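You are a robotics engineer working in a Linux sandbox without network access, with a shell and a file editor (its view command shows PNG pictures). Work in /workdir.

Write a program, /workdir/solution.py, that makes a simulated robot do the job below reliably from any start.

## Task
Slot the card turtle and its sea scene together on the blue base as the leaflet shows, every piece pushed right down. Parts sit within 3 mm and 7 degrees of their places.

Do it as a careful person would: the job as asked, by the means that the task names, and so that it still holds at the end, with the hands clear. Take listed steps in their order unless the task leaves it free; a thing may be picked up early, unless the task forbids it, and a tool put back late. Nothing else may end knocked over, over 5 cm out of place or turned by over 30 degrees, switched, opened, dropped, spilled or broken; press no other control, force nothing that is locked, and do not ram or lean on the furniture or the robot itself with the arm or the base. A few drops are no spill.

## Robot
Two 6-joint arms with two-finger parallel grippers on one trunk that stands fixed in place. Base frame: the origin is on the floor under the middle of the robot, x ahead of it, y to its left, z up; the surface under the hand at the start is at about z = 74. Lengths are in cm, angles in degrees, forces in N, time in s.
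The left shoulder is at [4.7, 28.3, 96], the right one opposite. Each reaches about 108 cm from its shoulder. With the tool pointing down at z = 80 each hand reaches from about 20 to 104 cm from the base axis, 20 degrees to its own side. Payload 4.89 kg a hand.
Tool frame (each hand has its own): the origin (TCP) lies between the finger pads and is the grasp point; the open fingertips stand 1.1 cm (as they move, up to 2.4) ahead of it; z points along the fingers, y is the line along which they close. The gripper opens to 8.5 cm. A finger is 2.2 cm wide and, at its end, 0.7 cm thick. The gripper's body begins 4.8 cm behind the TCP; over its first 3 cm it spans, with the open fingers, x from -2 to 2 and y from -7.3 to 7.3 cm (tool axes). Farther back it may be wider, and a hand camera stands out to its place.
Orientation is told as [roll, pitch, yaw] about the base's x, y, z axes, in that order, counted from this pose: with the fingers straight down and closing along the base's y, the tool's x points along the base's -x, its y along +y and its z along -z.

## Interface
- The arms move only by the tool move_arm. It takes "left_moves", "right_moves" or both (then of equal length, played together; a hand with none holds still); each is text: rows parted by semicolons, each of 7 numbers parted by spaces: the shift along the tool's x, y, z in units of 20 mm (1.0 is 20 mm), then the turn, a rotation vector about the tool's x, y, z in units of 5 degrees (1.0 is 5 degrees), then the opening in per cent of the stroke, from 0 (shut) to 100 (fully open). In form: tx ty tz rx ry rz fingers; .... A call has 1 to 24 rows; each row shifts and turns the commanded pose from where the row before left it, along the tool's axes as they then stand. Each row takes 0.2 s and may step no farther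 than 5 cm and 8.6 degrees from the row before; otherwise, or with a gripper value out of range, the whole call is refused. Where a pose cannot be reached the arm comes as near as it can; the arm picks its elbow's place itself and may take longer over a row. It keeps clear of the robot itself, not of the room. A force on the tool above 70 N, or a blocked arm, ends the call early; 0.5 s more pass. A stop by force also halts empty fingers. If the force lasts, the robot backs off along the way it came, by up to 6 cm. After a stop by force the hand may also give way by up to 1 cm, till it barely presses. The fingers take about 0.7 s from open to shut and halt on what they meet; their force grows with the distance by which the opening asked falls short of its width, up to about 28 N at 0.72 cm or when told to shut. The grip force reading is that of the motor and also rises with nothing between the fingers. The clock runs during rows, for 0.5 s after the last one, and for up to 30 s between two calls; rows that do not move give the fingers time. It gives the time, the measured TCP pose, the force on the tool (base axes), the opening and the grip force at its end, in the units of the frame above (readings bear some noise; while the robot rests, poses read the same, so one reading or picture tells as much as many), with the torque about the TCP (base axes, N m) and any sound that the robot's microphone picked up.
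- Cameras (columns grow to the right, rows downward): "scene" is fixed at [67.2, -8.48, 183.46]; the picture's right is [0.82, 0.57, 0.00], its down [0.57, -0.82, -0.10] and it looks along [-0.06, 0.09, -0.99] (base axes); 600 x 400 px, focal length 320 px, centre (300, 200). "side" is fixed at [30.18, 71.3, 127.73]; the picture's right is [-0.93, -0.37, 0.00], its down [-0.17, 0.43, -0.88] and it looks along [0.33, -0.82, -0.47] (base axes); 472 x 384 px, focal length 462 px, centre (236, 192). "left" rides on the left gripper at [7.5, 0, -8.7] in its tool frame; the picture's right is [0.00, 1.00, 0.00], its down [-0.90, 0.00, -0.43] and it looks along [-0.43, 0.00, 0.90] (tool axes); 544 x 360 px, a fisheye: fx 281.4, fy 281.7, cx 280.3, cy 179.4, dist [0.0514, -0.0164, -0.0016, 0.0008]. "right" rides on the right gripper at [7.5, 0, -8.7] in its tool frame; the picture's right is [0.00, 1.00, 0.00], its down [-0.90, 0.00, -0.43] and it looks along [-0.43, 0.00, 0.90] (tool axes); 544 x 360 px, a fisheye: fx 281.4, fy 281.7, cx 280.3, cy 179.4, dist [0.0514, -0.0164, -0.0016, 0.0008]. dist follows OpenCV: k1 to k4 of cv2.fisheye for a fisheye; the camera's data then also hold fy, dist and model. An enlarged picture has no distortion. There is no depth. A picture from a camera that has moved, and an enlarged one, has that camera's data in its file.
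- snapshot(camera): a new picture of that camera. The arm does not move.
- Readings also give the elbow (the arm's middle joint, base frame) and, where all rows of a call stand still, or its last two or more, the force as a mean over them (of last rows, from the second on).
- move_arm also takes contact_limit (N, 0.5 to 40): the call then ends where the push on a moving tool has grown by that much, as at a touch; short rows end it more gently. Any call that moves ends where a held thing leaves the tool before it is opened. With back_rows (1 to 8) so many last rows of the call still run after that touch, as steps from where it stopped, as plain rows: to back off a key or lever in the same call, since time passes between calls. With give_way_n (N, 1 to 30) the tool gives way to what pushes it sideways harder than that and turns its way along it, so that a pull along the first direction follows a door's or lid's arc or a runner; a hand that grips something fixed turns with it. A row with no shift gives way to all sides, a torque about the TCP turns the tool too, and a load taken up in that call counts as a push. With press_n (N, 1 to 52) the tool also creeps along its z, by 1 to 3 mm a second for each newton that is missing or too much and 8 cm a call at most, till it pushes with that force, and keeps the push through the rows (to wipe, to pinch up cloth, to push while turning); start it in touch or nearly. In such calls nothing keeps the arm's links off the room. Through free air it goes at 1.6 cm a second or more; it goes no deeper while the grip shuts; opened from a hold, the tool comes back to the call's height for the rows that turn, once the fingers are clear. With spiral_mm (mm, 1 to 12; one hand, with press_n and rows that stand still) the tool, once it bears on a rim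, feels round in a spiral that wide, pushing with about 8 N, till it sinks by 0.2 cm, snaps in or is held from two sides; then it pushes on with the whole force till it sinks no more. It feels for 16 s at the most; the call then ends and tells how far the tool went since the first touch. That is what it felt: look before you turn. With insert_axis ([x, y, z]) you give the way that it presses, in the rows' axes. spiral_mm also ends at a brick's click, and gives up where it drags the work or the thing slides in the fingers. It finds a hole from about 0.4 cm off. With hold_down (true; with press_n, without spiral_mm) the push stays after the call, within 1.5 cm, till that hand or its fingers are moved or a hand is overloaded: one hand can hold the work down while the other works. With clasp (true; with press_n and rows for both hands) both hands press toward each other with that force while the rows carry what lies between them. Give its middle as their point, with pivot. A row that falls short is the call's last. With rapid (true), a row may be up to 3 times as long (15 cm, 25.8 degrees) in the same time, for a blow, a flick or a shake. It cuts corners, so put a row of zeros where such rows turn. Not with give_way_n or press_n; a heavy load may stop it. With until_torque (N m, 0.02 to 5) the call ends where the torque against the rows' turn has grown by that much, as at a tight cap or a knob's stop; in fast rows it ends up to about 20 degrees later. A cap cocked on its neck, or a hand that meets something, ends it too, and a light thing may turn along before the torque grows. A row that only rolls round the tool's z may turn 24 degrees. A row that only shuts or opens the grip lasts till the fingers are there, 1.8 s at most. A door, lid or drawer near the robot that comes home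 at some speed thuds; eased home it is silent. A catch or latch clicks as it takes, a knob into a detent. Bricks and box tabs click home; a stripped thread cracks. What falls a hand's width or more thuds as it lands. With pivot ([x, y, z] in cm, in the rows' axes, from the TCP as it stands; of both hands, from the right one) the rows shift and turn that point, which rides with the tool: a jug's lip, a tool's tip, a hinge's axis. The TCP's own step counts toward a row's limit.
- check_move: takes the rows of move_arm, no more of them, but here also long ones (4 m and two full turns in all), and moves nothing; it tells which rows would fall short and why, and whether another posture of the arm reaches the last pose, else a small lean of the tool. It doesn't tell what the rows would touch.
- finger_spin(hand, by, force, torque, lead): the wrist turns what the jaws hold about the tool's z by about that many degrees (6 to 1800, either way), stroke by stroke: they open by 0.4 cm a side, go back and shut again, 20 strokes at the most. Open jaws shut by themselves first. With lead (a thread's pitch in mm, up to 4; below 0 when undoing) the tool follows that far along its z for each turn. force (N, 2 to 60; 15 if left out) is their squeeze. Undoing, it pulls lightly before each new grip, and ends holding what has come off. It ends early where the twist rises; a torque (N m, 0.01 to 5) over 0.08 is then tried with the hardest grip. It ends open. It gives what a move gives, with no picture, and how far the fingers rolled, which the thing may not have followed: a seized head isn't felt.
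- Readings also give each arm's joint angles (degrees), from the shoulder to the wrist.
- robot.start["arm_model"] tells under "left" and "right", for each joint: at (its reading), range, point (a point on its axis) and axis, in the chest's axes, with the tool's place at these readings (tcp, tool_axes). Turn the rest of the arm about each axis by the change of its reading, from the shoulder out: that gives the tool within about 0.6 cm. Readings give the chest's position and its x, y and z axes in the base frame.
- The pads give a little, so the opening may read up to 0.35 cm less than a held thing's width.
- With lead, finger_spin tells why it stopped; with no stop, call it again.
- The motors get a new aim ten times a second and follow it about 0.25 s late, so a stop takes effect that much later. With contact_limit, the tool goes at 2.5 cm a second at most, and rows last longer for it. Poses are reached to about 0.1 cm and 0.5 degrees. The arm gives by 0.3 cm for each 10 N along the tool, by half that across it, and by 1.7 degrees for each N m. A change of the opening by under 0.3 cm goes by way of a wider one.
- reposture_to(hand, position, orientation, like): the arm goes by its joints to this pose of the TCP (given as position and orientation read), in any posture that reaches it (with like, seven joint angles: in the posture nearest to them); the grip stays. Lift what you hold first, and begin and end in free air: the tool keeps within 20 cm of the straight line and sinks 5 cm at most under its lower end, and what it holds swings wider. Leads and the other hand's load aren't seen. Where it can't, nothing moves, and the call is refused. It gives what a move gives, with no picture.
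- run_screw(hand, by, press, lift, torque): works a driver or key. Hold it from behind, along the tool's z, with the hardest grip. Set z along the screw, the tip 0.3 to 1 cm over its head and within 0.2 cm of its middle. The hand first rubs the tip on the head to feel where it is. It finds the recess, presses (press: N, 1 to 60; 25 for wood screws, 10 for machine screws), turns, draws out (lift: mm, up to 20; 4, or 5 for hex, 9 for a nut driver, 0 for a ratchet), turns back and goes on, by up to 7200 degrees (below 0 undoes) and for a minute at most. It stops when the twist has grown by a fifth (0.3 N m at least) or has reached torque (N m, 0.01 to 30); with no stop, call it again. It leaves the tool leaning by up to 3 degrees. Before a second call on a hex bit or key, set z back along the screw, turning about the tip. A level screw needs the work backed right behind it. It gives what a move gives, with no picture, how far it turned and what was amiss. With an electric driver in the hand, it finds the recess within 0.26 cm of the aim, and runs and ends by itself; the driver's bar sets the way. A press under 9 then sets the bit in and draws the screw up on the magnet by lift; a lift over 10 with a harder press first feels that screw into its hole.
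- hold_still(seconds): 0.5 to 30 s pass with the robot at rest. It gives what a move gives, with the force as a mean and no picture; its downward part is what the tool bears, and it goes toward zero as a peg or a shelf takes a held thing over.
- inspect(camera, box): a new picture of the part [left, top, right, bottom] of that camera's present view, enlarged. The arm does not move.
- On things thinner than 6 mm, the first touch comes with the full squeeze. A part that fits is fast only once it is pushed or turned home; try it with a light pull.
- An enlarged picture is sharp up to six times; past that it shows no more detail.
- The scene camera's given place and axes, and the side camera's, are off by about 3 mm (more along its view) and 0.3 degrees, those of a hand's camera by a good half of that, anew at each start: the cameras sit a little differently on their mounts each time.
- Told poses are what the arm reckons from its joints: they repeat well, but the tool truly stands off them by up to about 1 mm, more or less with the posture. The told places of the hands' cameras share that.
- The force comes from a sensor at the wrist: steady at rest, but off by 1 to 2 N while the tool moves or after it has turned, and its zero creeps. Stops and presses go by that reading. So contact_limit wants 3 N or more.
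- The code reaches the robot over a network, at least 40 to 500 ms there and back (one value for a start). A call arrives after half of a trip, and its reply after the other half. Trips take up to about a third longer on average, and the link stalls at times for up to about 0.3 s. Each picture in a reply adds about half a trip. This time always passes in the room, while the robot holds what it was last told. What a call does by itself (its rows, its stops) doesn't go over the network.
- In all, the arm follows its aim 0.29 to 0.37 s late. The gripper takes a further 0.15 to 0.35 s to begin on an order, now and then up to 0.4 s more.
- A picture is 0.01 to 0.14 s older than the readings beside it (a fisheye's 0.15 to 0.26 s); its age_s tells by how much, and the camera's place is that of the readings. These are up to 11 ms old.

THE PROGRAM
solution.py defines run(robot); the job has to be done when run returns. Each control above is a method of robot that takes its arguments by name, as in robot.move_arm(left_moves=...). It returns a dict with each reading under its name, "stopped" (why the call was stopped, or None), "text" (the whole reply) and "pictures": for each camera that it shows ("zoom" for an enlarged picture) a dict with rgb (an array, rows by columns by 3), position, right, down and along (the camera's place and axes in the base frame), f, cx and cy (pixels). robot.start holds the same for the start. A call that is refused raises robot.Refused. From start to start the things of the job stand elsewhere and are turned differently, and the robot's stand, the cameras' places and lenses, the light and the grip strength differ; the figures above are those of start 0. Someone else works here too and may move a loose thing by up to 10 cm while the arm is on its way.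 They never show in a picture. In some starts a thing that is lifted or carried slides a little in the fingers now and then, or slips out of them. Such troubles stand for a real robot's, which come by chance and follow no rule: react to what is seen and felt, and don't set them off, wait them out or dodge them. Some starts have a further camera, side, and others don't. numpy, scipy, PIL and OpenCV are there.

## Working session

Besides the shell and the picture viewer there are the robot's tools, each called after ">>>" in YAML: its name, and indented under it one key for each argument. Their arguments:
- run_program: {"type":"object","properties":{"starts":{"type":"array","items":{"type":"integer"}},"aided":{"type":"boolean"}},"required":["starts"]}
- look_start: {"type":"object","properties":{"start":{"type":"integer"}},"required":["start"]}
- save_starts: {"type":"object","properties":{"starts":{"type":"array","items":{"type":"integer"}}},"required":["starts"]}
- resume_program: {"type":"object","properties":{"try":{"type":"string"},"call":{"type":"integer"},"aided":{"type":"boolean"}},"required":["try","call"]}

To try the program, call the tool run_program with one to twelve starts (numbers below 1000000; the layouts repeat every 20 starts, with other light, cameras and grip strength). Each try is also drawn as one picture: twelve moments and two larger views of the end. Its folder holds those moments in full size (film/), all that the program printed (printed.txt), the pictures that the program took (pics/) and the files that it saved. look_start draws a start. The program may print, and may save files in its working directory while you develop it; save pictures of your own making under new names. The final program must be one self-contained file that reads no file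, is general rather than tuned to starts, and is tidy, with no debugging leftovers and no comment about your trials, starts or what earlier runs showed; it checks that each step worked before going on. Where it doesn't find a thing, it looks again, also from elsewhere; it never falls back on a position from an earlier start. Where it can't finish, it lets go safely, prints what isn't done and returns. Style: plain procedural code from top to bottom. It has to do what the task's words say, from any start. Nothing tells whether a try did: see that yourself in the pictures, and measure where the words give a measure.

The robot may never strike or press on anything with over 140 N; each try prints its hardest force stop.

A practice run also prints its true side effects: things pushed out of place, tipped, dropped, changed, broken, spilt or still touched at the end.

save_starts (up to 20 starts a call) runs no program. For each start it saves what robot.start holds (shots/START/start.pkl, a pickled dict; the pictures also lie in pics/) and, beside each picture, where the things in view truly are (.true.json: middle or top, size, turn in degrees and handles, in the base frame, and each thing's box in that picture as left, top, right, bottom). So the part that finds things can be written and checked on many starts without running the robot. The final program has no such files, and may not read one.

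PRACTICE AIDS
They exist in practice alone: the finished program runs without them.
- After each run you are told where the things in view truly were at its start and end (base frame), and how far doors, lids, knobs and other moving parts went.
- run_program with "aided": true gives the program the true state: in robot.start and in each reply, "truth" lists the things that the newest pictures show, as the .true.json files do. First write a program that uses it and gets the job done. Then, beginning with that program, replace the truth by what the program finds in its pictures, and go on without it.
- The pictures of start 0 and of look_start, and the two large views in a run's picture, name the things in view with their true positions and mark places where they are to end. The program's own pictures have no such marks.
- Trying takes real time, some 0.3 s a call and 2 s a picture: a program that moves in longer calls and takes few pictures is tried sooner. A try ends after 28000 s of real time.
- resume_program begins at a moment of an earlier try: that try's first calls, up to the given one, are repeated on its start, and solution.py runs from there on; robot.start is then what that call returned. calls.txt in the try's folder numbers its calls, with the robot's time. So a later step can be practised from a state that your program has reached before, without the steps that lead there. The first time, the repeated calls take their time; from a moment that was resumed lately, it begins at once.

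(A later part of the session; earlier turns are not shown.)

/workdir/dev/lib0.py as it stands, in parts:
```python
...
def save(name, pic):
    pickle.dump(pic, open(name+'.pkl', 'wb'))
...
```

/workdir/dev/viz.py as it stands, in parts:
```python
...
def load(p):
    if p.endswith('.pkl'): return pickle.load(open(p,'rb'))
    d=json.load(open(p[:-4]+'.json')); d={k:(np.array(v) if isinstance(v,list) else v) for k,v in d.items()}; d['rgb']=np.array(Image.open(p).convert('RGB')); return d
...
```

```bash
cd /workdir; for s in 6 7 8 5 10; do echo == $s; grep -v "^\['" runs/011_start$s/printed.txt | grep -v "^TROUBLE" | sed 's/; the commanded pose is now the measured one//' | awk '/^!!/ && / 18\. +\]/ {next} /^!!|^left|^right/ {print; next} {if ($1<9) print}' | cut -c1-175; done
```

```text
== 6
left [53.93 -3.05 76.46] [-0.01 -0.   -0.02] [-0.12 -0.05  0.04  0.11  0.03 -0.01]
right [54.02 -2.89 76.31] [0.01 0.01 0.  ] [ 0.2   0.1   0.05  0.1  -0.01 -0.1 ]
0 long 0.28 27.1 Fclose [0.8 0.3 0.5] mouth [ 0.02 -0.07] touch 1.21 pressed [-0.   -0.    0.39] [-0.51  0.11 -0.02] 0.38 None 0.28 t 85.2 145
1 short 0.28 27.2 Fclose [ 1.4 -0.6 -0.4] mouth [-0.03  0.04] touch -0.08 pressed [-0.01  0.06 -0.1 ] [-0.11  0.01 -0.02] -0.10 None 0.28 t 112.1 193
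2 short 0.28 27.1 Fclose [-0.5 -0.6 -0.2] mouth [-0.05  0.03] touch 0.64 pressed [-0.01  0.01 -0.02] [0.29 0.11 0.  ] -0.02 None 0.28 t 142.0 248
!! obs 3 large left [-34.2   5.8  17.6] [ 0.05  0.06  9.06  0.19  0.   -0.12] stopped in row 1 (left hand): the held thing left the tool 158.8
4 medium 0.33 26.7 Fclose [ 0.  -0.2 -0.2] mouth [0.02 0.02] touch 4.15 pressed [0.04 0.1  4.1 ] [ 0.2  -0.91  0.08] 4.10 None 0.33 t 195.1 344
5 medium 0.33 27.4 Fclose [ 0.9 -0.3 -0.1] mouth [0.09 0.05] touch 2.94 pressed [ 0.06  0.06 -0.03] [ 0.01 -0.09  0.2 ] -0.03 None 0.33 t 229.0 420
6 small 0.28 26.8 Fclose [ 1.3  0.3 -0.8] mouth [ 0.04 -0.04] touch 2.61 pressed [-0.   -0.05  1.37] [ 0.7  -0.91  0.08] 1.36 None 0.28 t 268.2 510
7 small 0.33 26.7 Fclose [-0.1  0.1 -0.2] mouth [0.05 0.  ] touch 2.57 pressed [ 0.04  0.09 -0.09] [-0.59  0.11  0.1 ] -0.09 None 0.33 t 301.8 583
!! obs 8 head left [-21.65   5.8   17.6 ] [ 0.15  0.05  7.3   0.29  0.   -0.02] stopped in row 2 (left hand): the held thing left the tool 319.8
!! obs 11 sflip right [21.85 -5.8  14.5 ] [ 0.01 -0.05  9.17 -0.11 -0.19  0.  ] stopped in row 1 (right hand): the held thing left the tool 390.2
!! obs 19 fish right [ 10.6 -10.1   7.3] [-0.02 -0.   -5.05  0.19 -0.09  0.2 ] stopped in row 1 (right hand): the held thing left the tool 599.8
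== 7
left [63.95  2.08 76.44] [-0.02  0.03  0.01] [ 0.    0.03  0.15  0.    0.04 -0.02]
right [63.89  2.12 76.32] [0.02 0.01 0.11] [-0.09 -0.11 -0.16 -0.03 -0.03  0.04]
0 long 0.27 23.8 Fclose [ 1.2 -0.3 -0.1] mouth [-0.04  0.02] touch -0.01 pressed [-0.02  0.05 -0.01] [-0.12 -0.03  0.01] -0.01 None 0.27 t 83.7 127
1 short 0.27 24.6 Fclose [0.  0.5 0.1] mouth [ 0.   -0.07] touch 1.27 pressed [-0.01  0.01  1.26] [-0.32 -0.03 -0.19] 1.26 None 0.27 t 120.1 199
2 short 0.27 24.7 Fclose [0.1 0.2 0.2] mouth [-0.   -0.01] touch 0.90 pressed [-0.02  0.02  0.04] [0.48 0.02 0.11] 0.04 None 0.27 t 150.1 255
3 large 0.32 24.2 Fclose [ 1.3 -0.1 -0.3] mouth [-0.04 -0.04] touch 0.04 pressed [0.01 0.01 0.04] [-0.27  0.18  0.21] 0.04 None 0.32 t 181.3 313
!! obs 4 medium left [-34.8  -5.8  17.3] [-0.03 -0.02  9.03  0.38  0.07  0.01] stopped in row 2 (left hand): the held thing left the tool 200.0
5 medium 0.32 23.5 Fclose [0.1 0.2 0.6] mouth [-0.    0.07] touch -0.04 pressed [ 0.08  0.13 -0.05] [-0.08 -0.28  0.21] -0.05 None 0.32 t 234.0 412
!! obs 6 small left [-5.4 -1.5 14.6] [-0.02 -0.01 -2.48 -0.07 -0.02 -0.29] stopped in row 1 (left hand): the held thing left the tool 258.3
!! obs 7 small right [ 33.4 -11.6  16.1] [ 0.04  0.    9.02 -0.12  0.22 -0.19] stopped in row 1 (right hand): the held thing left the tool 276.7
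!! obs 8 head left [-10.5   0.   17.6] [11.09  5.82  0.01 -0.02 -0.13 -0.09] stopped in row 1 (left hand): the held thing left the tool 298.4
!! obs 17 star left [-10.8 -10.1  12.3] [10.02 10.02  0.04 -0.02 -0.03 -0.09] stopped in row 1 (left hand): the held thing left the tool 547.8
== 8
left [68.99  2.1  76.36] [-0.01  0.02  0.11] [ 0.02 -0.04 -0.17 -0.07  0.15  0.01]
right [68.83  2.08 76.23] [0.01 0.02 0.17] [ 0.02  0.12 -0.11  0.01 -0.1  -0.02]
0 long 0.29 36.3 Fclose [0.5 0.1 0.4] mouth [0.01 0.05] touch 0.02 pressed [-0.04  0.05  0.02] [ 0.09 -0.02  0.01] 0.02 None 0.29 t 83.0 128
!! obs 1 short left [ 0.  -3.  17.3] [ 0.   -0.16  0.12 -0.01  0.48 -0.09] stopped in row 8 (left hand): the held thing left the tool 105.8
2 short 0.29 36.1 Fclose [2.4 0.  0. ] mouth [ 0.   -0.03] touch 0.86 pressed [-0.04  0.01  0.86] [-0.11  0.12 -0.33] 0.86 None 0.29 t 141.7 227
3 large 0.32 35.3 Fclose [ 0.5 -0.7  0.1] mouth [0.   0.02] touch 2.83 pressed [0.01 0.01 0.09] [0.12 0.19 0.11] 0.09 None 0.32 t 175.7 294
4 medium 0.29 35.8 Fclose [ 2.6 -0.1 -0.4] mouth [ 0.02 -0.07] touch -0.06 pressed [ 0.1  -0.01 -0.1 ] [-0.08  0.09  0.11] -0.10 None 0.32 t 206.5 346
5 medium 0.32 35.6 Fclose [ 0.7  0.  -0.1] mouth [ 0.04 -0.02] touch 2.91 pressed [ 0.01  0.09 -0.08] [ 0.22 -0.19  0.07] -0.08 None 0.32 t 242.2 417
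6 small 0.29 35.6 Fclose [0.2 0.3 0. ] mouth [0.04 0.  ] touch 0.02 pressed [0.06 0.05 0.02] [-0.08  0.09  0.21] 0.02 None 0.29 t 274.9 475
7 small 0.29 35.1 Fclose [1.3 0.5 0.3] mouth [-0.03  0.03] touch -0.08 pressed [-0.02  0.04 -0.13] [ 0.02 -0.29 -0.03] -0.13 None 0.32 t 307.8 540
8 head 0.29 36.4 Fclose [ 1.  -0.5 -0.7] mouth [0.04 0.05] touch 0.57 pressed [-0.03 -0.01 -0.07] [-0.41 -0.22  0.01] -0.07 None 0.32 t 336.9 595
!! obs 17 star left [-20.85   0.     4.3 ] [-0.    0.37 -1.28 -0.21 -0.52 -0.09] None 585.1
!! obs 17 star left [-20.85   0.     6.3 ] [-0.04 -0.07  0.73 -0.31 -0.12  0.01] None 588.7
!! obs 17 star left [-20.85   0.    12.3 ] [-0.04 -0.07  0.48 -0.11 -0.02 -0.09] None 590.0
!! obs 17 star left [-10.8 -10.1  12.3] [ 0.06 -0.13  0.34 -0.11  0.38  0.41] None 591.7
== 5
left [68.95 -3.   76.47] [0.02 0.   0.09] [-0.06 -0.04  0.43  0.09 -0.08 -0.11]
right [69.08 -2.97 76.28] [0.02 0.   0.03] [0.25 0.29 0.28 0.06 0.24 0.02]
0 long 0.32 20.1 Fclose [ 1.9  0.2 -0.4] mouth [ 0.05 -0.  ] touch 0.61 pressed [ 0.01  0.03 -0.03] [-0.18 -0.    0.29] -0.03 None 0.27 t 92.4 138
1 short 0.32 20.8 Fclose [ 2.6  0.9 -0.6] mouth [-0.    0.01] touch 0.46 pressed [-0.    0.03  0.46] [-0.18  0.1  -0.11] 0.46 None 0.27 t 130.4 212
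2 short 0.27 20.5 Fclose [-2.1  0.7 -0.4] mouth [-0.06  0.03] touch 0.87 pressed [-0.01  0.05  0.05] [-1.22 -0.1  -0.07] 0.05 None 0.27 t 164.7 275
3 large 0.27 19.6 Fclose [ 1.  -0.4  0.1] mouth [-0.09 -0.07] touch 3.82 pressed [-0.04 -0.    3.77] [-0.2  -0.88  0.09] 3.77 None 0.32 t 206.4 357
4 medium 0.32 19.9 Fclose [1.3 0.1 0.1] mouth [-0.01  0.08] touch 2.65 pressed [ 0.01  0.06 -0.02] [ 0.    0.62 -0.11] -0.02 None 0.32 t 242.0 435
5 medium 0.32 20.2 Fclose [0.1 0.1 0. ] mouth [ 0.01 -0.03] touch -0.03 pressed [-0.01  0.02 -0.04] [-0.1  -0.08 -0.17] -0.04 None 0.32 t 277.3 500
6 small 0.32 20.4 Fclose [ 1.8  0.9 -0.3] mouth [-0.01  0.02] touch 0.07 pressed [0.02 0.06 0.07] [ 0.1   0.12 -0.31] 0.07 None 0.27 t 312.1 561
7 small 0.32 20.3 Fclose [0.5 0.5 0.2] mouth [0.05 0.02] touch 0.30 pressed [0.   0.03 0.11] [ 0.3  -1.48 -0.16] 0.11 None 0.32 t 347.6 624
8 head 0.27 20.4 Fclose [1.  0.2 0.1] mouth [ 0.01 -0.05] touch 0.48 pressed [-0.01  0.05 -0.13] [ 0.12 -0.   -0.31] -0.13 None 0.27 t 378.5 685
!! obs 19 fish right [ 10.6 -10.1  12.3] [ 10.31 -10.14   0.16  -0.22  -0.1   -0.17] stopped in row 1 (right hand): the held thing left the tool 727.7
== 10
left [73.95  2.   76.48] [ 0.09  0.01 -0.02] [ 0.02 -0.    0.13  0.07  0.02 -0.23]
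right [74.06  1.91 76.29] [ 0.03 -0.    0.02] [ 0.04  0.09 -0.19 -0.01 -0.05 -0.01]
0 long 0.27 35.1 Fclose [0.4 0.  0.1] mouth [-0.02 -0.01] touch -0.00 pressed [-0.01  0.05 -0.  ] [ 0.09  0.19 -0.02] -0.00 None 0.27 t 86.0 137
1 short 0.27 35.3 Fclose [ 0.3 -0.3  0.2] mouth [ 0.03 -0.01] touch -0.07 pressed [ 0.06  0.08 -0.08] [ 0.09 -0.01  0.08] -0.08 None 0.27 t 115.1 187
2 short 0.27 35.0 Fclose [-0.2 -0.2 -0.5] mouth [-0.03  0.01] touch -0.02 pressed [-0.01  0.02 -0.02] [-0.03 -0.1   0.02] -0.02 None 0.27 t 144.5 238
3 large 0.27 34.4 Fclose [ 1.2  0.4 -0.4] mouth [ 0.   -0.05] touch -0.04 pressed [ 0.02  0.03 -0.05] [-0.09 -0.11  0.08] -0.05 None 0.32 t 176.4 297
4 medium 0.27 34.9 Fclose [2.4 0.1 0. ] mouth [ 0.02 -0.02] touch -0.08 pressed [ 0.   -0.01 -0.11] [ 0.11 -0.11  0.18] -0.11 None 0.32 t 207.7 353
5 medium 0.32 34.6 Fclose [-0.3  0.2  0.1] mouth [ 0.03 -0.05] touch 2.38 pressed [-0.04 -0.06 -0.04] [-0.2   0.03 -0.18] -0.04 None 0.32 t 243.8 425
6 small 0.32 34.5 Fclose [2.3 0.6 0.5] mouth [-0.04  0.06] touch 2.08 pressed [-0.02  0.09 -0.02] [-0.09 -0.01 -0.22] -0.02 None 0.27 t 279.4 493
7 small 0.32 34.7 Fclose [-0.3  0.   0.2] mouth [0.05 0.03] touch 2.12 pressed [-0.02  0.02  0.01] [-0.1   0.13 -0.18] 0.01 None 0.32 t 314.9 571
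8 head 0.32 34.8 Fclose [ 0.9  1.1 -0.8] mouth [0.02 0.02] touch -0.03 pressed [ 0.01  0.06 -0.04] [0.19 0.09 0.08] -0.04 None 0.32 t 345.0 625
!! obs 14 sign right [ 0.  10.1 22.4] [ 3.07 -0.01  0.03  0.07 -0.1  -0.08] None 516.3
!! obs 14 sign right [ 0.  10.1 14.4] [ 2.11 -0.16  0.03 -0.03 -0.   -0.08] None 517.9
!! obs 14 sign right [ 0.  10.1 12.8] [ 1.46 -0.02  0.04 -0.03 -0.   -0.08] None 519.4
!! obs 15 weed left [-10.8  10.1  10.6] [ 0.44  0.16 -0.78 -0.51  1.19 -0.32] None 554.0
```

View /workdir/runs/011_start3/film.png

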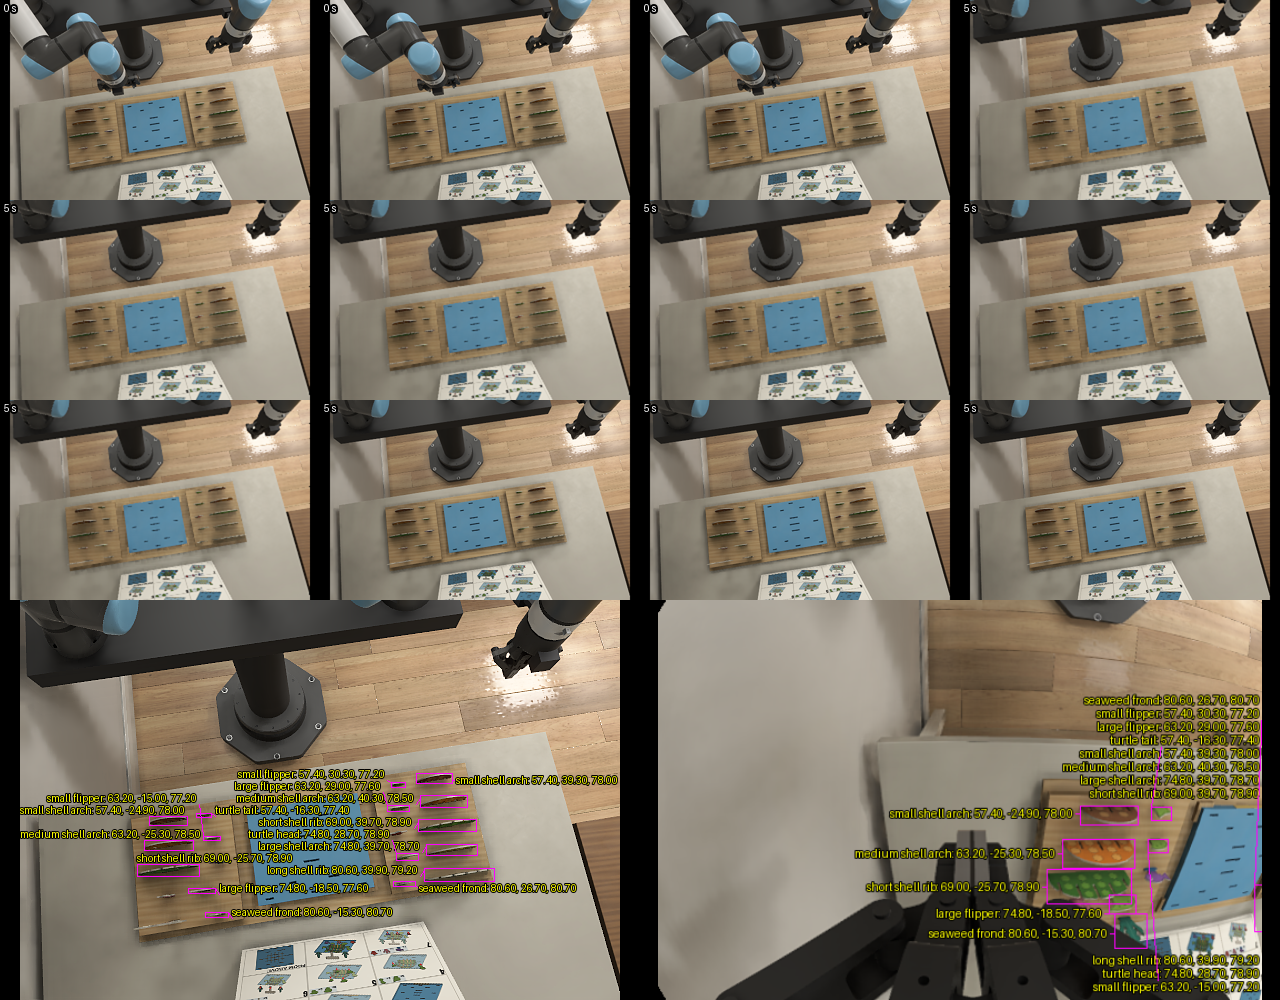

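```bash
cd /workdir; cat > dev/data.py <<'E'
import sys,pickle,glob,time,json
from PIL import Image
import cv2, numpy as np
from types import SimpleNamespace
np.set_printoptions(precision=2,suppress=True,linewidth=170)
def views(run,tag=''):
    out=[]
    for f in sorted(glob.glob(f'/workdir/runs/{run}/v*.pkl')):
        d=pickle.load(open(f,'rb'))
        if d['tag'].startswith(tag): d['view']=SimpleNamespace(**d['view']); d['run']=run; d['file']=f; out.append(d)
    return out
def sheet(ims,cols,size,name='a',labels=None):
    T=[]
    for i,im in enumerate(ims):
        s=size/max(im.shape[:2]); im=cv2.resize(im,None,fx=s,fy=s,interpolation=cv2.INTER_AREA); t=np.zeros((size,size,3),'uint8'); t[:im.shape[0],:im.shape[1]]=im[:size,:size]
        if labels: cv2.putText(t,labels[i],(3,14),0,0.45,(0,0,0),3); cv2.putText(t,labels[i],(3,14),0,0.45,(255,255,0),1)
        T.append(t)
    while len(T)%cols: T.append(np.zeros((size,size,3),'uint8'))
    Image.fromarray(np.vstack([np.hstack(T[i:i+cols]) for i in range(0,len(T),cols)])).save(f'/workdir/pics/{name}.png')
E
python - <<'E'
import sys; sys.path.insert(0,'/workdir/dev')
from data import *
D=[d for s in (6,7,8,5,10) for d in views(f'011_start{s}') if d['tag'].startswith(('trouble','final'))]
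sheet([d['view'].rgb for d in D],4,400,'a',[d['run'][4:]+' '+d['tag'] for d in D])
E
```

```text
(no output)
```

View /workdir/pics/a.png

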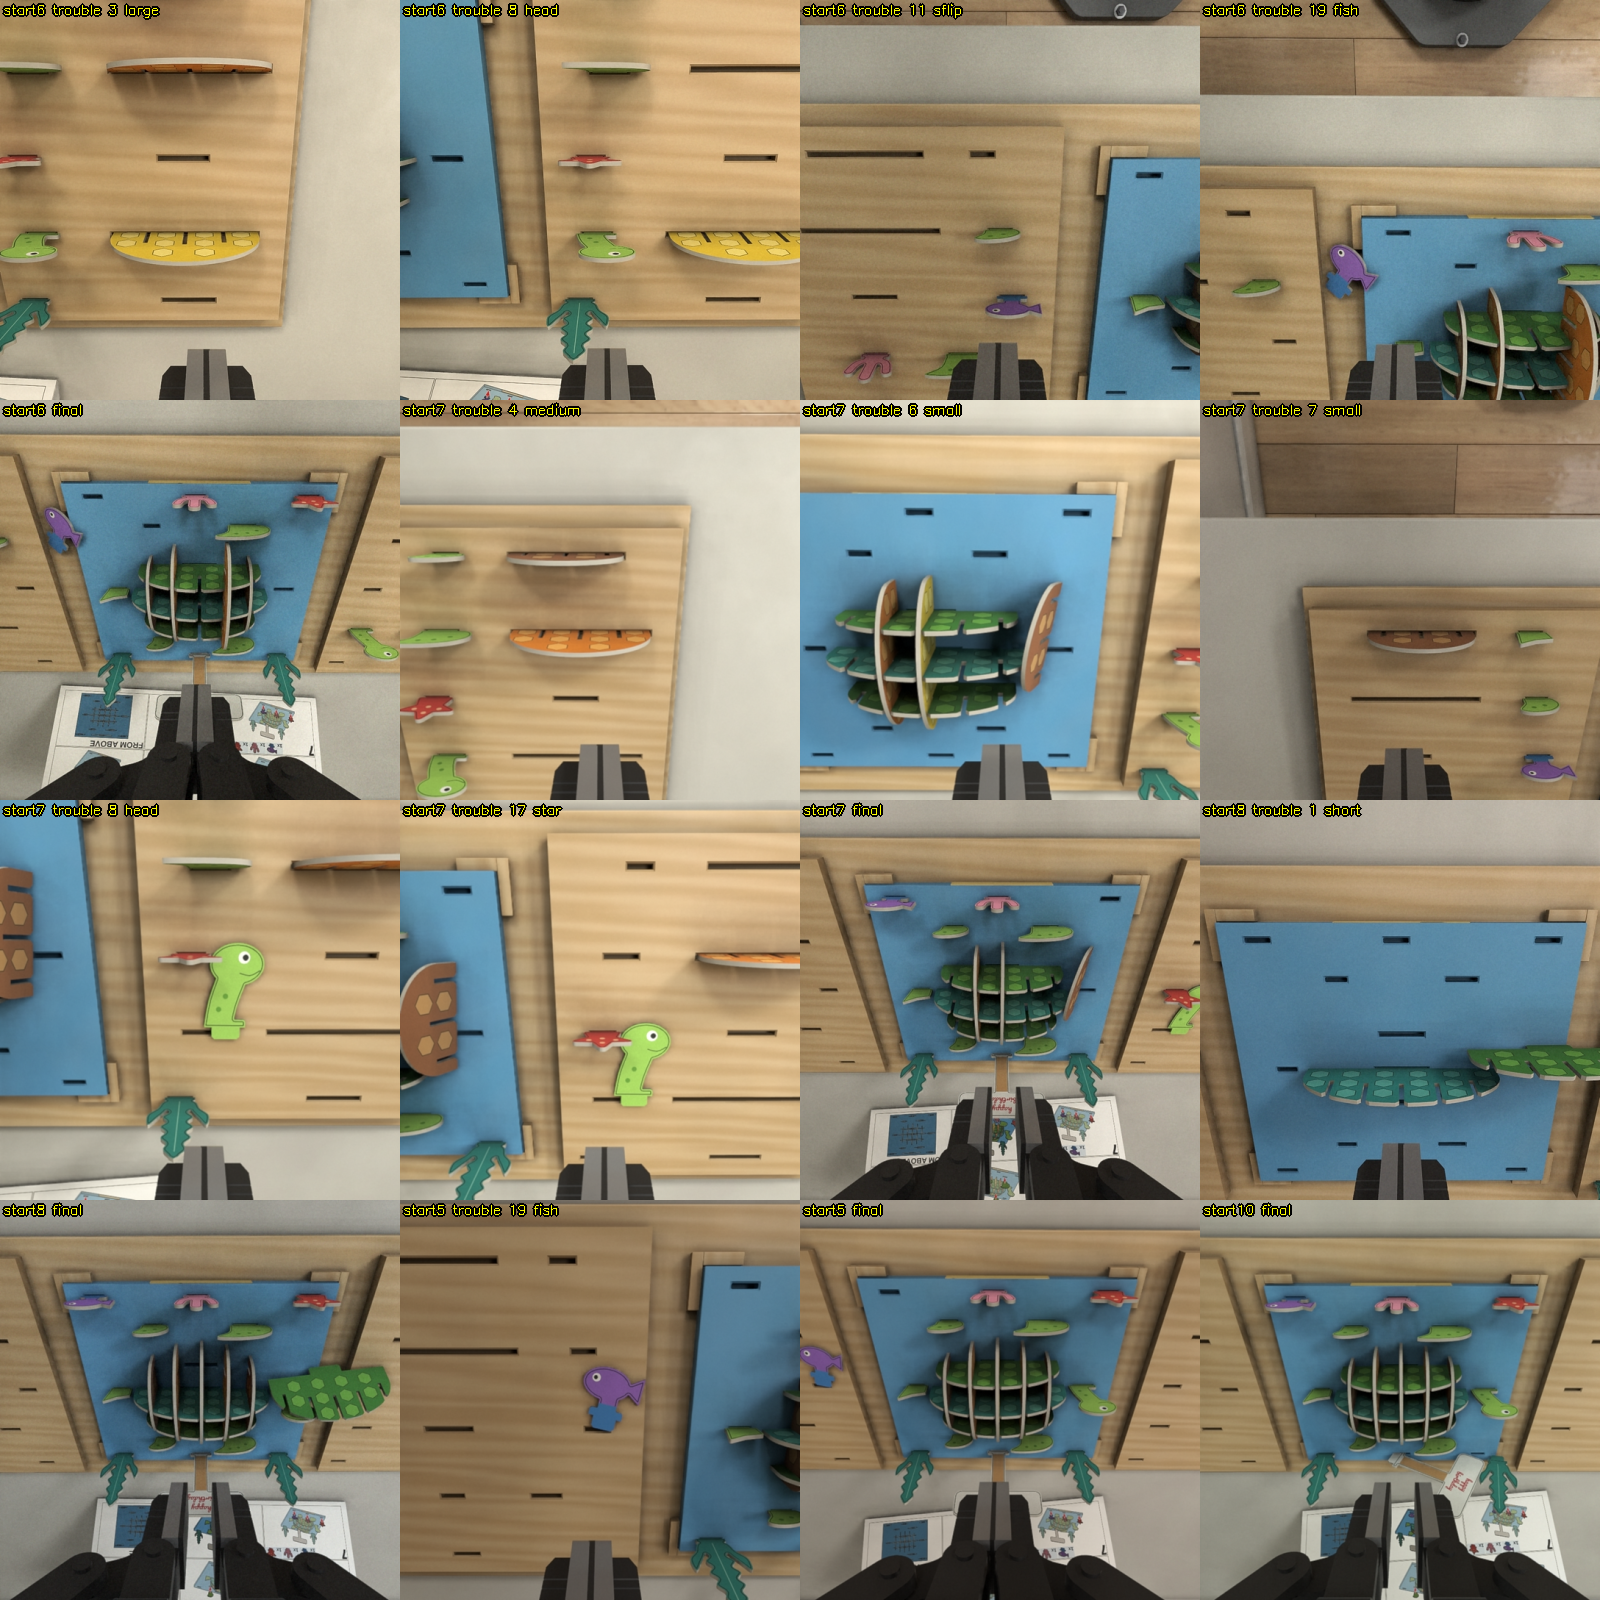

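```bash
cd /workdir; python - <<'E'
import sys; sys.path.insert(0,'/workdir/dev')
from data import *
N={'long':'long shell rib','short':'short shell rib','large':'large shell arch','medium':'medium shell arch','small':'small shell arch','head':'turtle head','tail':'turtle tail','lflip':'large flipper','sflip':'small flipper','weed':'seaweed frond'}
T={}
for s in (6,7,8,5,10):
    for d in views(f'011_start{s}','obs'):
        _,k,nm=d['tag'].split(); h='left' if d['hand']=='right' else 'right'; p=np.array(d['reading'][h+'_position'])
        c=[t for t in d['truth'] or [] if t['name']==N.get(nm)]
        if c:
            t=min(c,key=lambda t:np.linalg.norm(t['centre']-p)); T.setdefault((int(k),nm),{})[s]=(np.array(t['centre'])-p,t)
for k in sorted(T):
    m=np.median([v[0] for v in T[k].values()],0); print(k,m,' '.join(f'{s}:{(v[0]-m).round(1)}' for s,v in T[k].items() if np.abs(v[0]-m).max()>0.2), 'n',len(T[k]))
print(T[(1,'short')][7][1])
D=[d for s,k in ((6,0),(7,1),(8,2),(5,1),(5,3),(5,14),(6,4),(6,6),(8,17),(8,12),(6,10),(5,7)) for d in views(f'011_start{s}',f'obs {k} ')]
sheet([d['view'].rgb[::-1,::-1] for d in D],4,400,'a',[d['run'][4:]+' '+d['tag'] for d in D])
E
sed -n 1,400p runs/011_start7/calls.txt | awk '{printf "%s ", $0} END{print ""}' | cut -c1-1500
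```

```text
(0, 'long') [ 0.02 -0.09 -4.21] 6:[-0.   0.2 -0.4] n 5
(1, 'short') [-0.01  0.   -4.08] 6:[-0.   0.   0.2] 7:[ 0.  -0.1 -1. ] 5:[-0.1  0.  -0.2] 10:[ 0.  -0.   0.3] n 4
(2, 'short') [-0.01 -0.04 -3.75] 8:[ 0.  -0.   0.2] n 5
(3, 'large') [ 1.55  0.01 -4.38] 5:[-0.3  0.  -0.4] n 4
(4, 'medium') [ 1.54  0.01 -4.11] 6:[-0.3 -0.1 -1. ] n 4
(5, 'medium') [ 1.46 -0.01 -4.06]  n 5
(6, 'small') [ 1.53  0.02 -3.52]  n 4
(7, 'small') [ 1.46  0.03 -3.38]  n 4
(8, 'head') [ 0.    0.03 -4.  ]  n 3
(9, 'tail') [-0.03 -0.23 -2.21]  n 5
(10, 'lflip') [ 0.   -0.21 -2.92]  n 5
(11, 'sflip') [-0.03 -0.2  -2.55]  n 4
(12, 'lflip') [-0.02 -0.16 -2.72]  n 5
(13, 'sflip') [ 0.02 -0.16 -2.74]  n 5
(15, 'weed') [-0.02  0.01 -4.95] 10:[0.  0.5 0.1] n 5
(16, 'weed') [ 0.   -0.1  -4.69] 10:[0.  0.2 0. ] n 5
{'name': 'short shell rib', 'centre': [60.9, 2.0, 80.6], 'size': [13.4, 0.3, 7.0], 'yaw': -90.0, 'tilt': 0, 'foot_top_z': [77.1, 84.1]}
1 1.6 s move_arm 2 4.5 s move_arm 3 4.7 s snapshot 4 8.6 s move_arm 5 8.8 s inspect 6 12.6 s move_arm 7 12.8 s inspect 8 15.5 s move_arm 9 15.8 s inspect 10 18.9 s move_arm 11 19.1 s inspect 12 22.7 s move_arm 13 22.9 s inspect 14 25.9 s move_arm 15 29.8 s move_arm 16 30.0 s inspect 17 33.8 s move_arm 18 34.0 s inspect 19 36.8 s move_arm 20 37.0 s inspect 21 40.2 s move_arm 22 40.4 s inspect 23 44.0 s move_arm 24 44.2 s inspect 25 47.4 s move_arm 26 49.3 s move_arm 27 49.5 s inspect 28 51.5 s move_arm 29 51.7 s inspect 30 53.6 s move_arm 31 53.9 s inspect 32 55.8 s move_arm 33 56.0 s inspect 34 58.0 s move_arm 35 58.2 s inspect 36 60.0 s move_arm 37 60.3 s inspect 38 62.0 s move_arm 39 62.3 s inspect 40 64.5 s move_arm 41 67.9 s move_arm 42 69.5 s move_arm 43 71.5 s move_arm 44 73.0 s move_arm 45 74.3 s move_arm 46 76.8 s move_arm 47 78.4 s move_arm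 48 78.6 s inspect 49 80.0 s move_arm 50 81.6 s move_arm 51 83.7 s move_arm 52 84.8 s move_arm 53 86.5 s move_arm 54 87.9 s move_arm 55 88.2 s inspect 56 92.0 s move_arm 57 92.2 s inspect 58 93.3 s move_arm 59 96.6 s move_arm 60 98.1 s move_arm 61 100.0 s move_arm 62 101.4 s move_arm 63 102.9 s move_arm 64 105.4 s move_arm 65 107.0 s move_arm 66 107.3 s inspect 67 108.5 s move_arm 68 109.8 s move_arm 69 114.3 s move_arm 70 120.1 s move_arm 71 121.2 s move_arm 72 122.8 s move_arm 73 124.3 s move_arm 74 124.5 s inspect 75 127.1 s move_arm 76 127.3 s inspect 77 129.8 s move_arm 78 133.1 s move_arm 79 134.5 s move_arm 80 136.4 s move_a
```

View /workdir/pics/a.png

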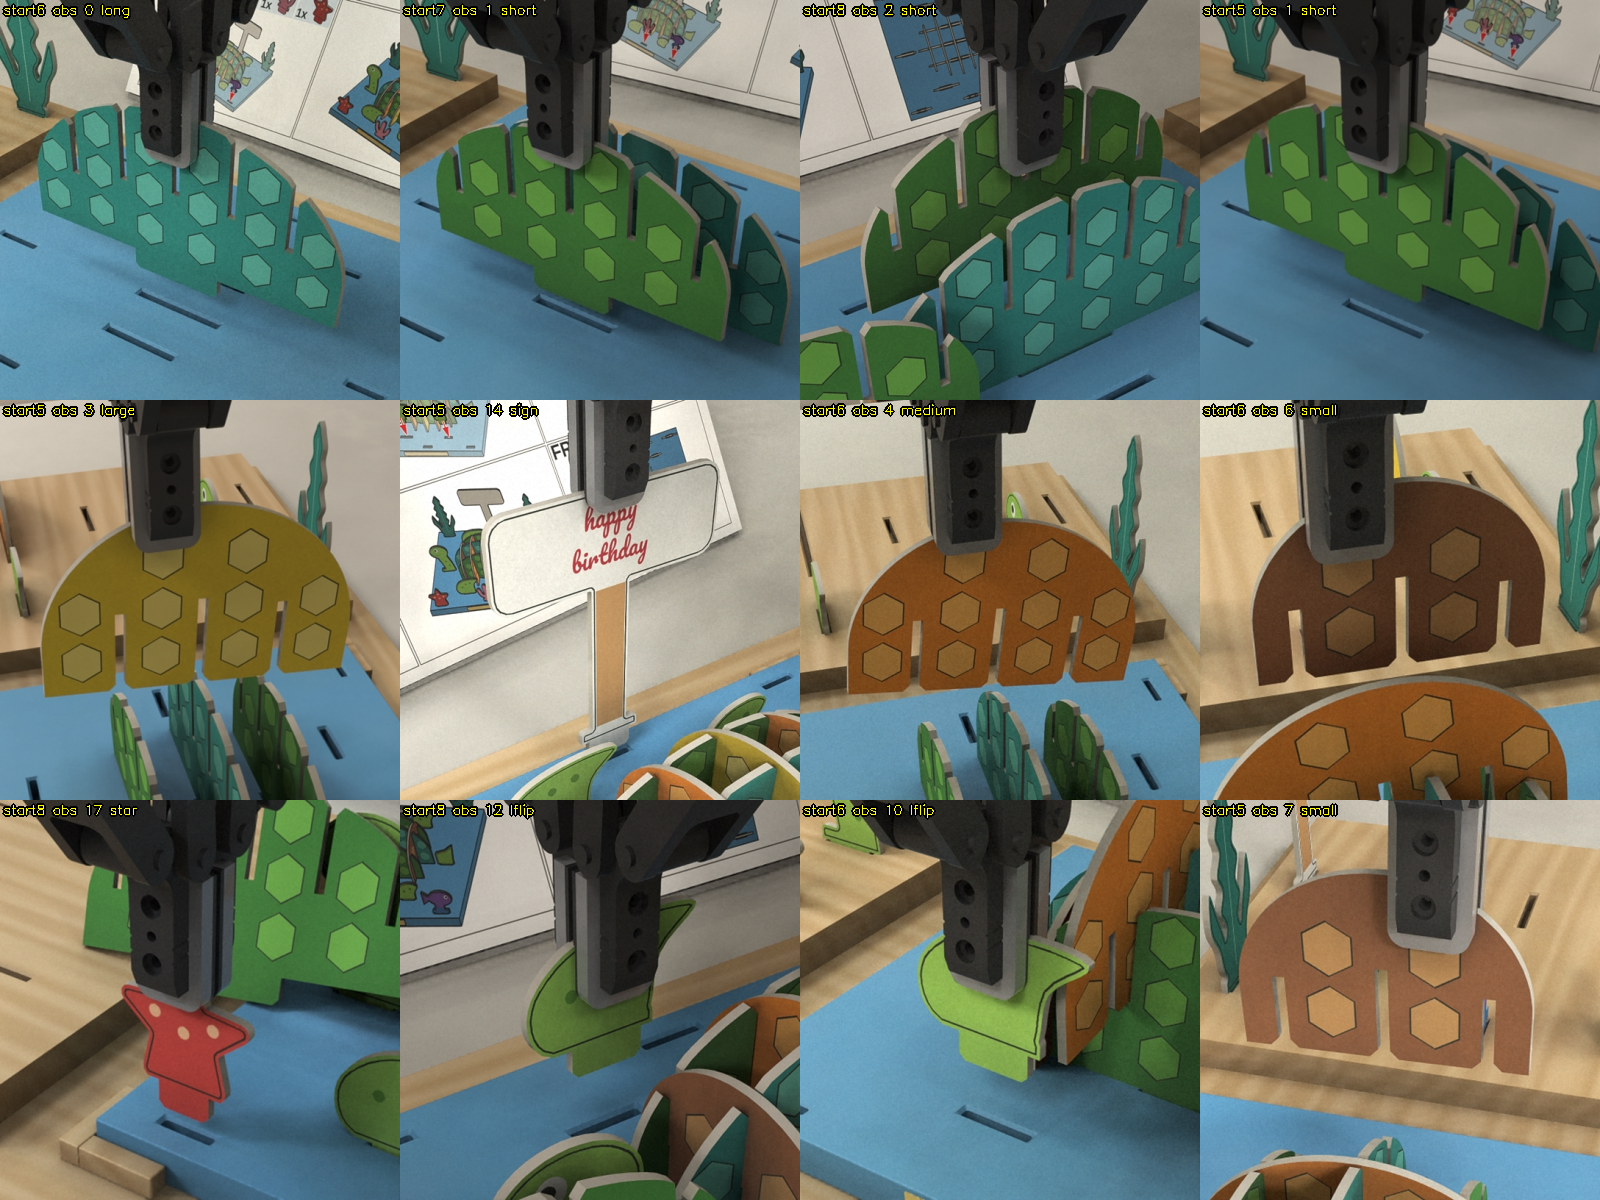

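```bash
cd /workdir; python - <<'E'
import sys; sys.path.insert(0,'/workdir/dev')
from data import *
for s,t in ((10,'obs 14'),(10,'obs 12'),(5,'obs 14'),(6,'obs 17'),(6,'obs 18'),(6,'look 9')):
  for d in views(f'011_start{s}',t):
    r=d['reading']; print(s,t,[(r[h+'_position'],r[h+'_joint angles'],r[h+'_elbow']) for h in ('left','right')]); print([l for l in r['text'].split('\n') if ':' not in l or not l.startswith(('left', 'right', 'chest', 't:'))])
for k in range(20):
    s=pickle.load(open(f'shots/{k}/start.pkl','rb')); print(k,s['left_position'],s['right_position'], 'side' in s['pictures'])
print(pickle.load(open(f'shots/3/start.pkl','rb'))['arm_model']['right'])
E
ls runs/011_start10/film
```

```text
10 obs 14 [([68.24, 12.98, 95.32], [10.9, 22.2, 0.0, 99.1, 139.7, 82.0, -22.6], [21.68, 38.3, 135.31]), ([84.32, -0.2, 90.66], [19.4, 65.1, 0.0, 23.6, 88.7, 90.0, -70.7], [42.09, -28.49, 113.91])]
[]
10 obs 12 [([65.48, 17.66, 91.82], [6.6, 19.9, 0.0, 108.6, 146.0, 80.6, -27.1], [20.32, 39.59, 136.0]), ([81.41, 6.54, 83.4], [24.2, 68.8, 0.0, 26.8, 95.6, 90.1, -65.8], [41.8, -25.1, 111.37])]
[]
5 obs 14 [([63.35, 7.93, 95.29], [16.8, 19.9, 0.0, 102.8, 141.6, 83.8, -17.0], [19.7, 37.1, 136.0]), ([79.14, -3.01, 90.76], [18.7, 51.5, 0.0, 49.5, 101.2, 89.9, -71.3], [37.27, -30.71, 122.5])]
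[]
6 obs 17 [([43.81, 7.72, 83.67], [27.0, 17.2, 0.0, 119.9, 137.0, 90.1, -62.9], [16.9, 35.72, 136.6]), ([28.11, -3.4, 91.96], [44.2, -4.3, 0.0, 137.9, 153.2, 92.7, 8.7], [3.2, -43.69, 138.38])]
[]
6 obs 18 [([28.11, 7.63, 91.97], [39.0, -10.5, 0.0, 142.8, 152.1, 91.4, 3.5], [-0.48, 46.3, 137.79]), ([43.94, -3.29, 83.66], [31.3, 20.6, 0.0, 114.8, 135.5, 90.0, -58.9], [18.38, -33.59, 135.82])]
[]
6 look 9 [([58.11, 18.76, 100.51], [10.5, 11.4, 0.0, 97.9, 109.5, 90.2, 10.3], [14.18, 39.81, 137.71]), ([36.32, -26.19, 95.42], [6.1, -29.2, 0.0, 147.9, 140.1, 92.1, 5.9], [-14.71, -43.49, 133.09])]
[]
0 [55.87, 23.87, 104.15] [64.74, -20.21, 102.43] True
1 [61.09, 45.64, 99.99] [64.43, -16.97, 106.39] True
2 [59.72, 41.33, 103.36] [56.02, -0.8, 107.95] True
3 [49.39, 36.18, 106.42] [55.9, -3.04, 100.29] True
4 [60.85, 44.11, 105.33] [56.03, -2.32, 105.69] True
5 [61.82, 44.21, 106.21] [53.86, -15.5, 107.83] True
6 [59.09, 37.68, 104.37] [55.38, -8.82, 104.01] True
7 [48.08, 35.17, 109.64] [54.38, -13.56, 106.14] True
8 [57.76, 41.79, 101.23] [60.85, -13.25, 103.08] True
9 [45.86, 46.74, 106.63] [55.94, -3.88, 106.33] True
10 [67.13, 40.04, 100.37] [55.61, -7.06, 110.53] True
11 [65.91, 37.64, 109.12] [53.44, -16.95, 107.7] True
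12 [64.0, 29.28, 108.23] [58.89, -19.7, 106.48] True
13 [55.66, 41.77, 103.85] [60.14, -1.65, 100.38] True
14 [56.83, 40.55, 104.02] [54.96, -10.9, 109.09] True
15 [61.08, 34.68, 103.25] [54.34, -13.86, 105.14] True
16 [50.48, 43.92, 107.46] [56.05, -2.26, 109.35] True
17 [52.09, 31.28, 104.08] [58.23, -18.27, 100.15] True
18 [45.15, 39.4, 109.88] [55.03, -10.56, 110.26] True
19 [54.48, 43.99, 106.48] [56.07, -0.32, 100.89] True
{'at': [25.73, 19.82, 0.0, 87.22, 107.01, 89.93, 25.73], 'range': [[-170.0, 170.0], [-95.0, 112.0], [0.0, 0.0], [2.0, 164.0], [-66.0, 273.0], [-170.0, 170.0], [-175.0, 175.0]], 'point': [[6.0, -42.0, 0.0], [0.01, -29.57, 0.0], [0.01, -29.57, 0.0], [18.68, -35.11, 39.98], [52.44, -18.84, 28.49], [46.93, -7.4, 28.49], [55.93, -3.05, 18.49]], 'axis': [[0.0, 0.0, 1.0], [-0.4341, 0.9008, 0.0], [0.0, 0.0, 0.0], [-0.4341, 0.9008, 0.0], [0.4341, -0.9008, 0.0], [-0.9008, -0.4341, 0.0005], [-0.001, 0.0009, -1.0]], 'slides': [False, False, False, False, False, False, False], 'tcp': [55.91, -3.04, 4.28], 'tool_axes': [[-1.0, 0.0, 0.001], [0.0, 1.0, 0.0009], [-0.001, 0.0009, -1.0]]}
00_0s.png
01_27s.png
02_68s.png
03_94s.png
04_123s.png
05_174s.png
06_219s.png
07_309s.png
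08_385s.png
09_478s.png
10_656s.png
11_697s.png
```

View /workdir/runs/011_start10/film.png

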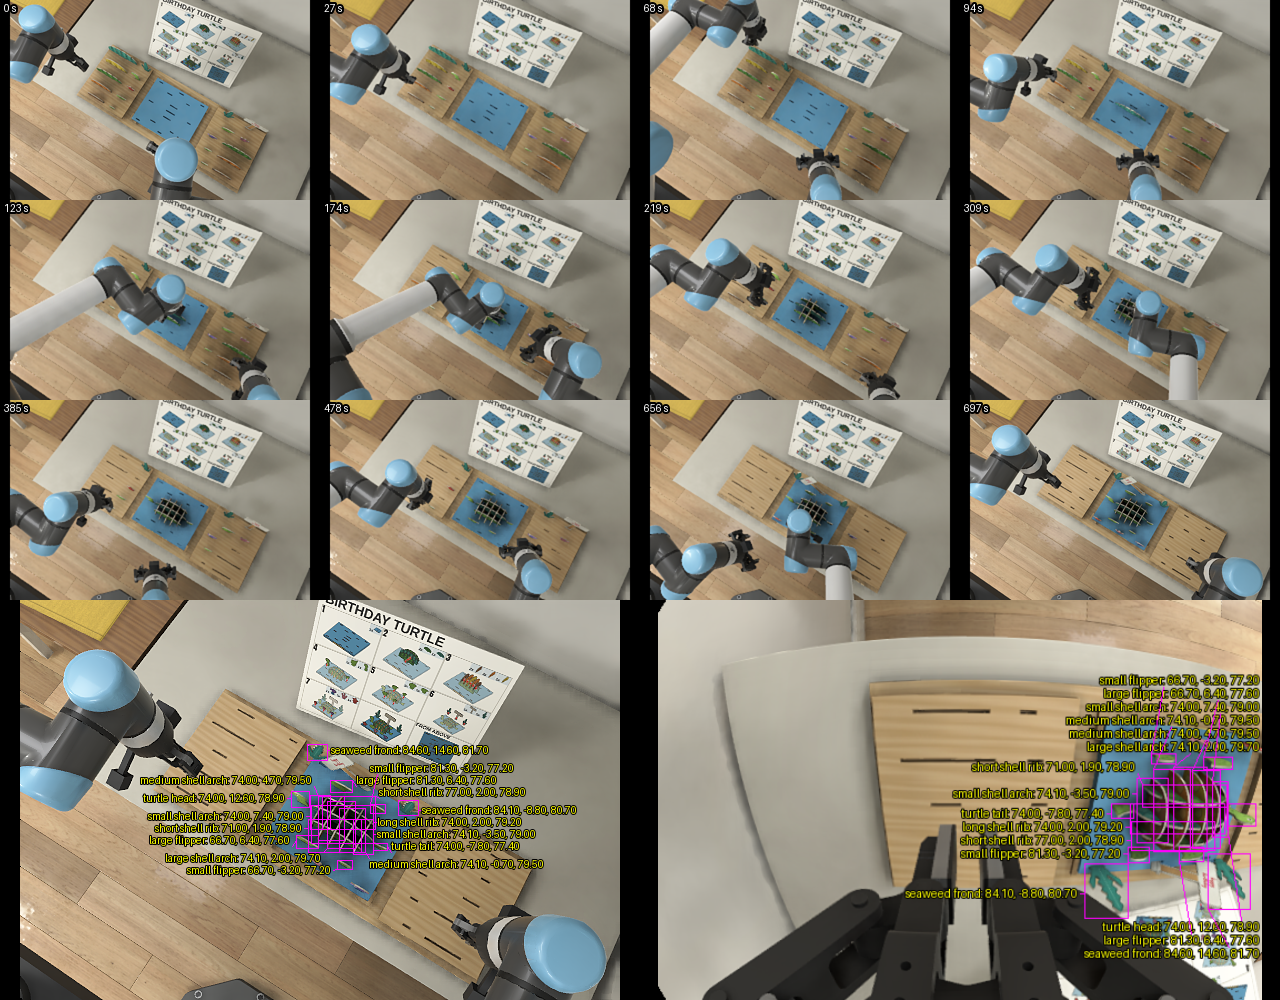

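```bash
cd /workdir; python - <<'E'
import json,glob,numpy as np
for k in range(20):
    T=[t for f in glob.glob(f'shots/{k}/**/*.true.json',recursive=True) for t in (lambda j: j if isinstance(j,list) else j.get('things',j))(json.load(open(f)))]
    t=[t for t in T if t['name']=='long shell rib']
    c=np.array(t[0].get('centre',t[0].get('middle')))[:2]-[11.6,32.9]
    def need(x,y,z,h):
        d=np.hypot(x-6,y-(42 if h=='l' else -42)); return np.hypot(np.sqrt(d*d-13.3**2)-10,76.3+z+24.2-96)
    print(k,c.round(1),'sign r',round(need(c[0]+10.1,c[1],14,'r'),1),'l',round(need(c[0]+10.1,c[1],14,'l'),1),'flip cross',round(need(c[0]+7.3,c[1]+4.6,12,'r'),1),round(need(c[0]+7.3,c[1]-5,12,'l'),1))
E
```

```text
0 [64. -8.] sign r 67.5 l 75.7 flip cross 66.8 76.1
1 [59.  2.] sign r 68.3 l 66.2 flip cross 68.3 66.1
2 [64.  7.] sign r 75.1 l 68.0 flip cross 75.3 67.5
3 [69.  7.] sign r 79.2 l 72.4 flip cross 79.1 71.7
4 [69.  7.] sign r 79.2 l 72.4 flip cross 79.1 71.7
5 [69. -3.] sign r 74.1 l 77.1 flip cross 73.5 77.0
6 [54. -3.] sign r 61.5 l 65.0 flip cross 61.4 65.5
7 [64.  2.] sign r 72.4 l 70.3 flip cross 72.2 70.1
8 [69.  2.] sign r 76.5 l 74.6 flip cross 76.2 74.3
9 [59.  7.] sign r 71.2 l 63.7 flip cross 71.5 63.3
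10 [74.  2.] sign r 80.8 l 78.9 flip cross 80.3 78.5
11 [64. -3.] sign r 69.8 l 72.9 flip cross 69.4 73.0
12 [69. -8.] sign r 71.9 l 79.7 flip cross 71.0 80.0
13 [69.  7.] sign r 79.2 l 72.4 flip cross 79.1 71.7
14 [69. -3.] sign r 74.1 l 77.1 flip cross 73.5 77.0
15 [64. -3.] sign r 69.8 l 72.9 flip cross 69.4 73.0
16 [59.  7.] sign r 71.2 l 63.7 flip cross 71.5 63.3
17 [64. -3.] sign r 69.8 l 72.9 flip cross 69.4 73.0
18 [64.  7.] sign r 75.1 l 68.0 flip cross 75.3 67.5
19 [54.  7.] sign r 67.4 l 59.5 flip cross 67.9 59.3
```

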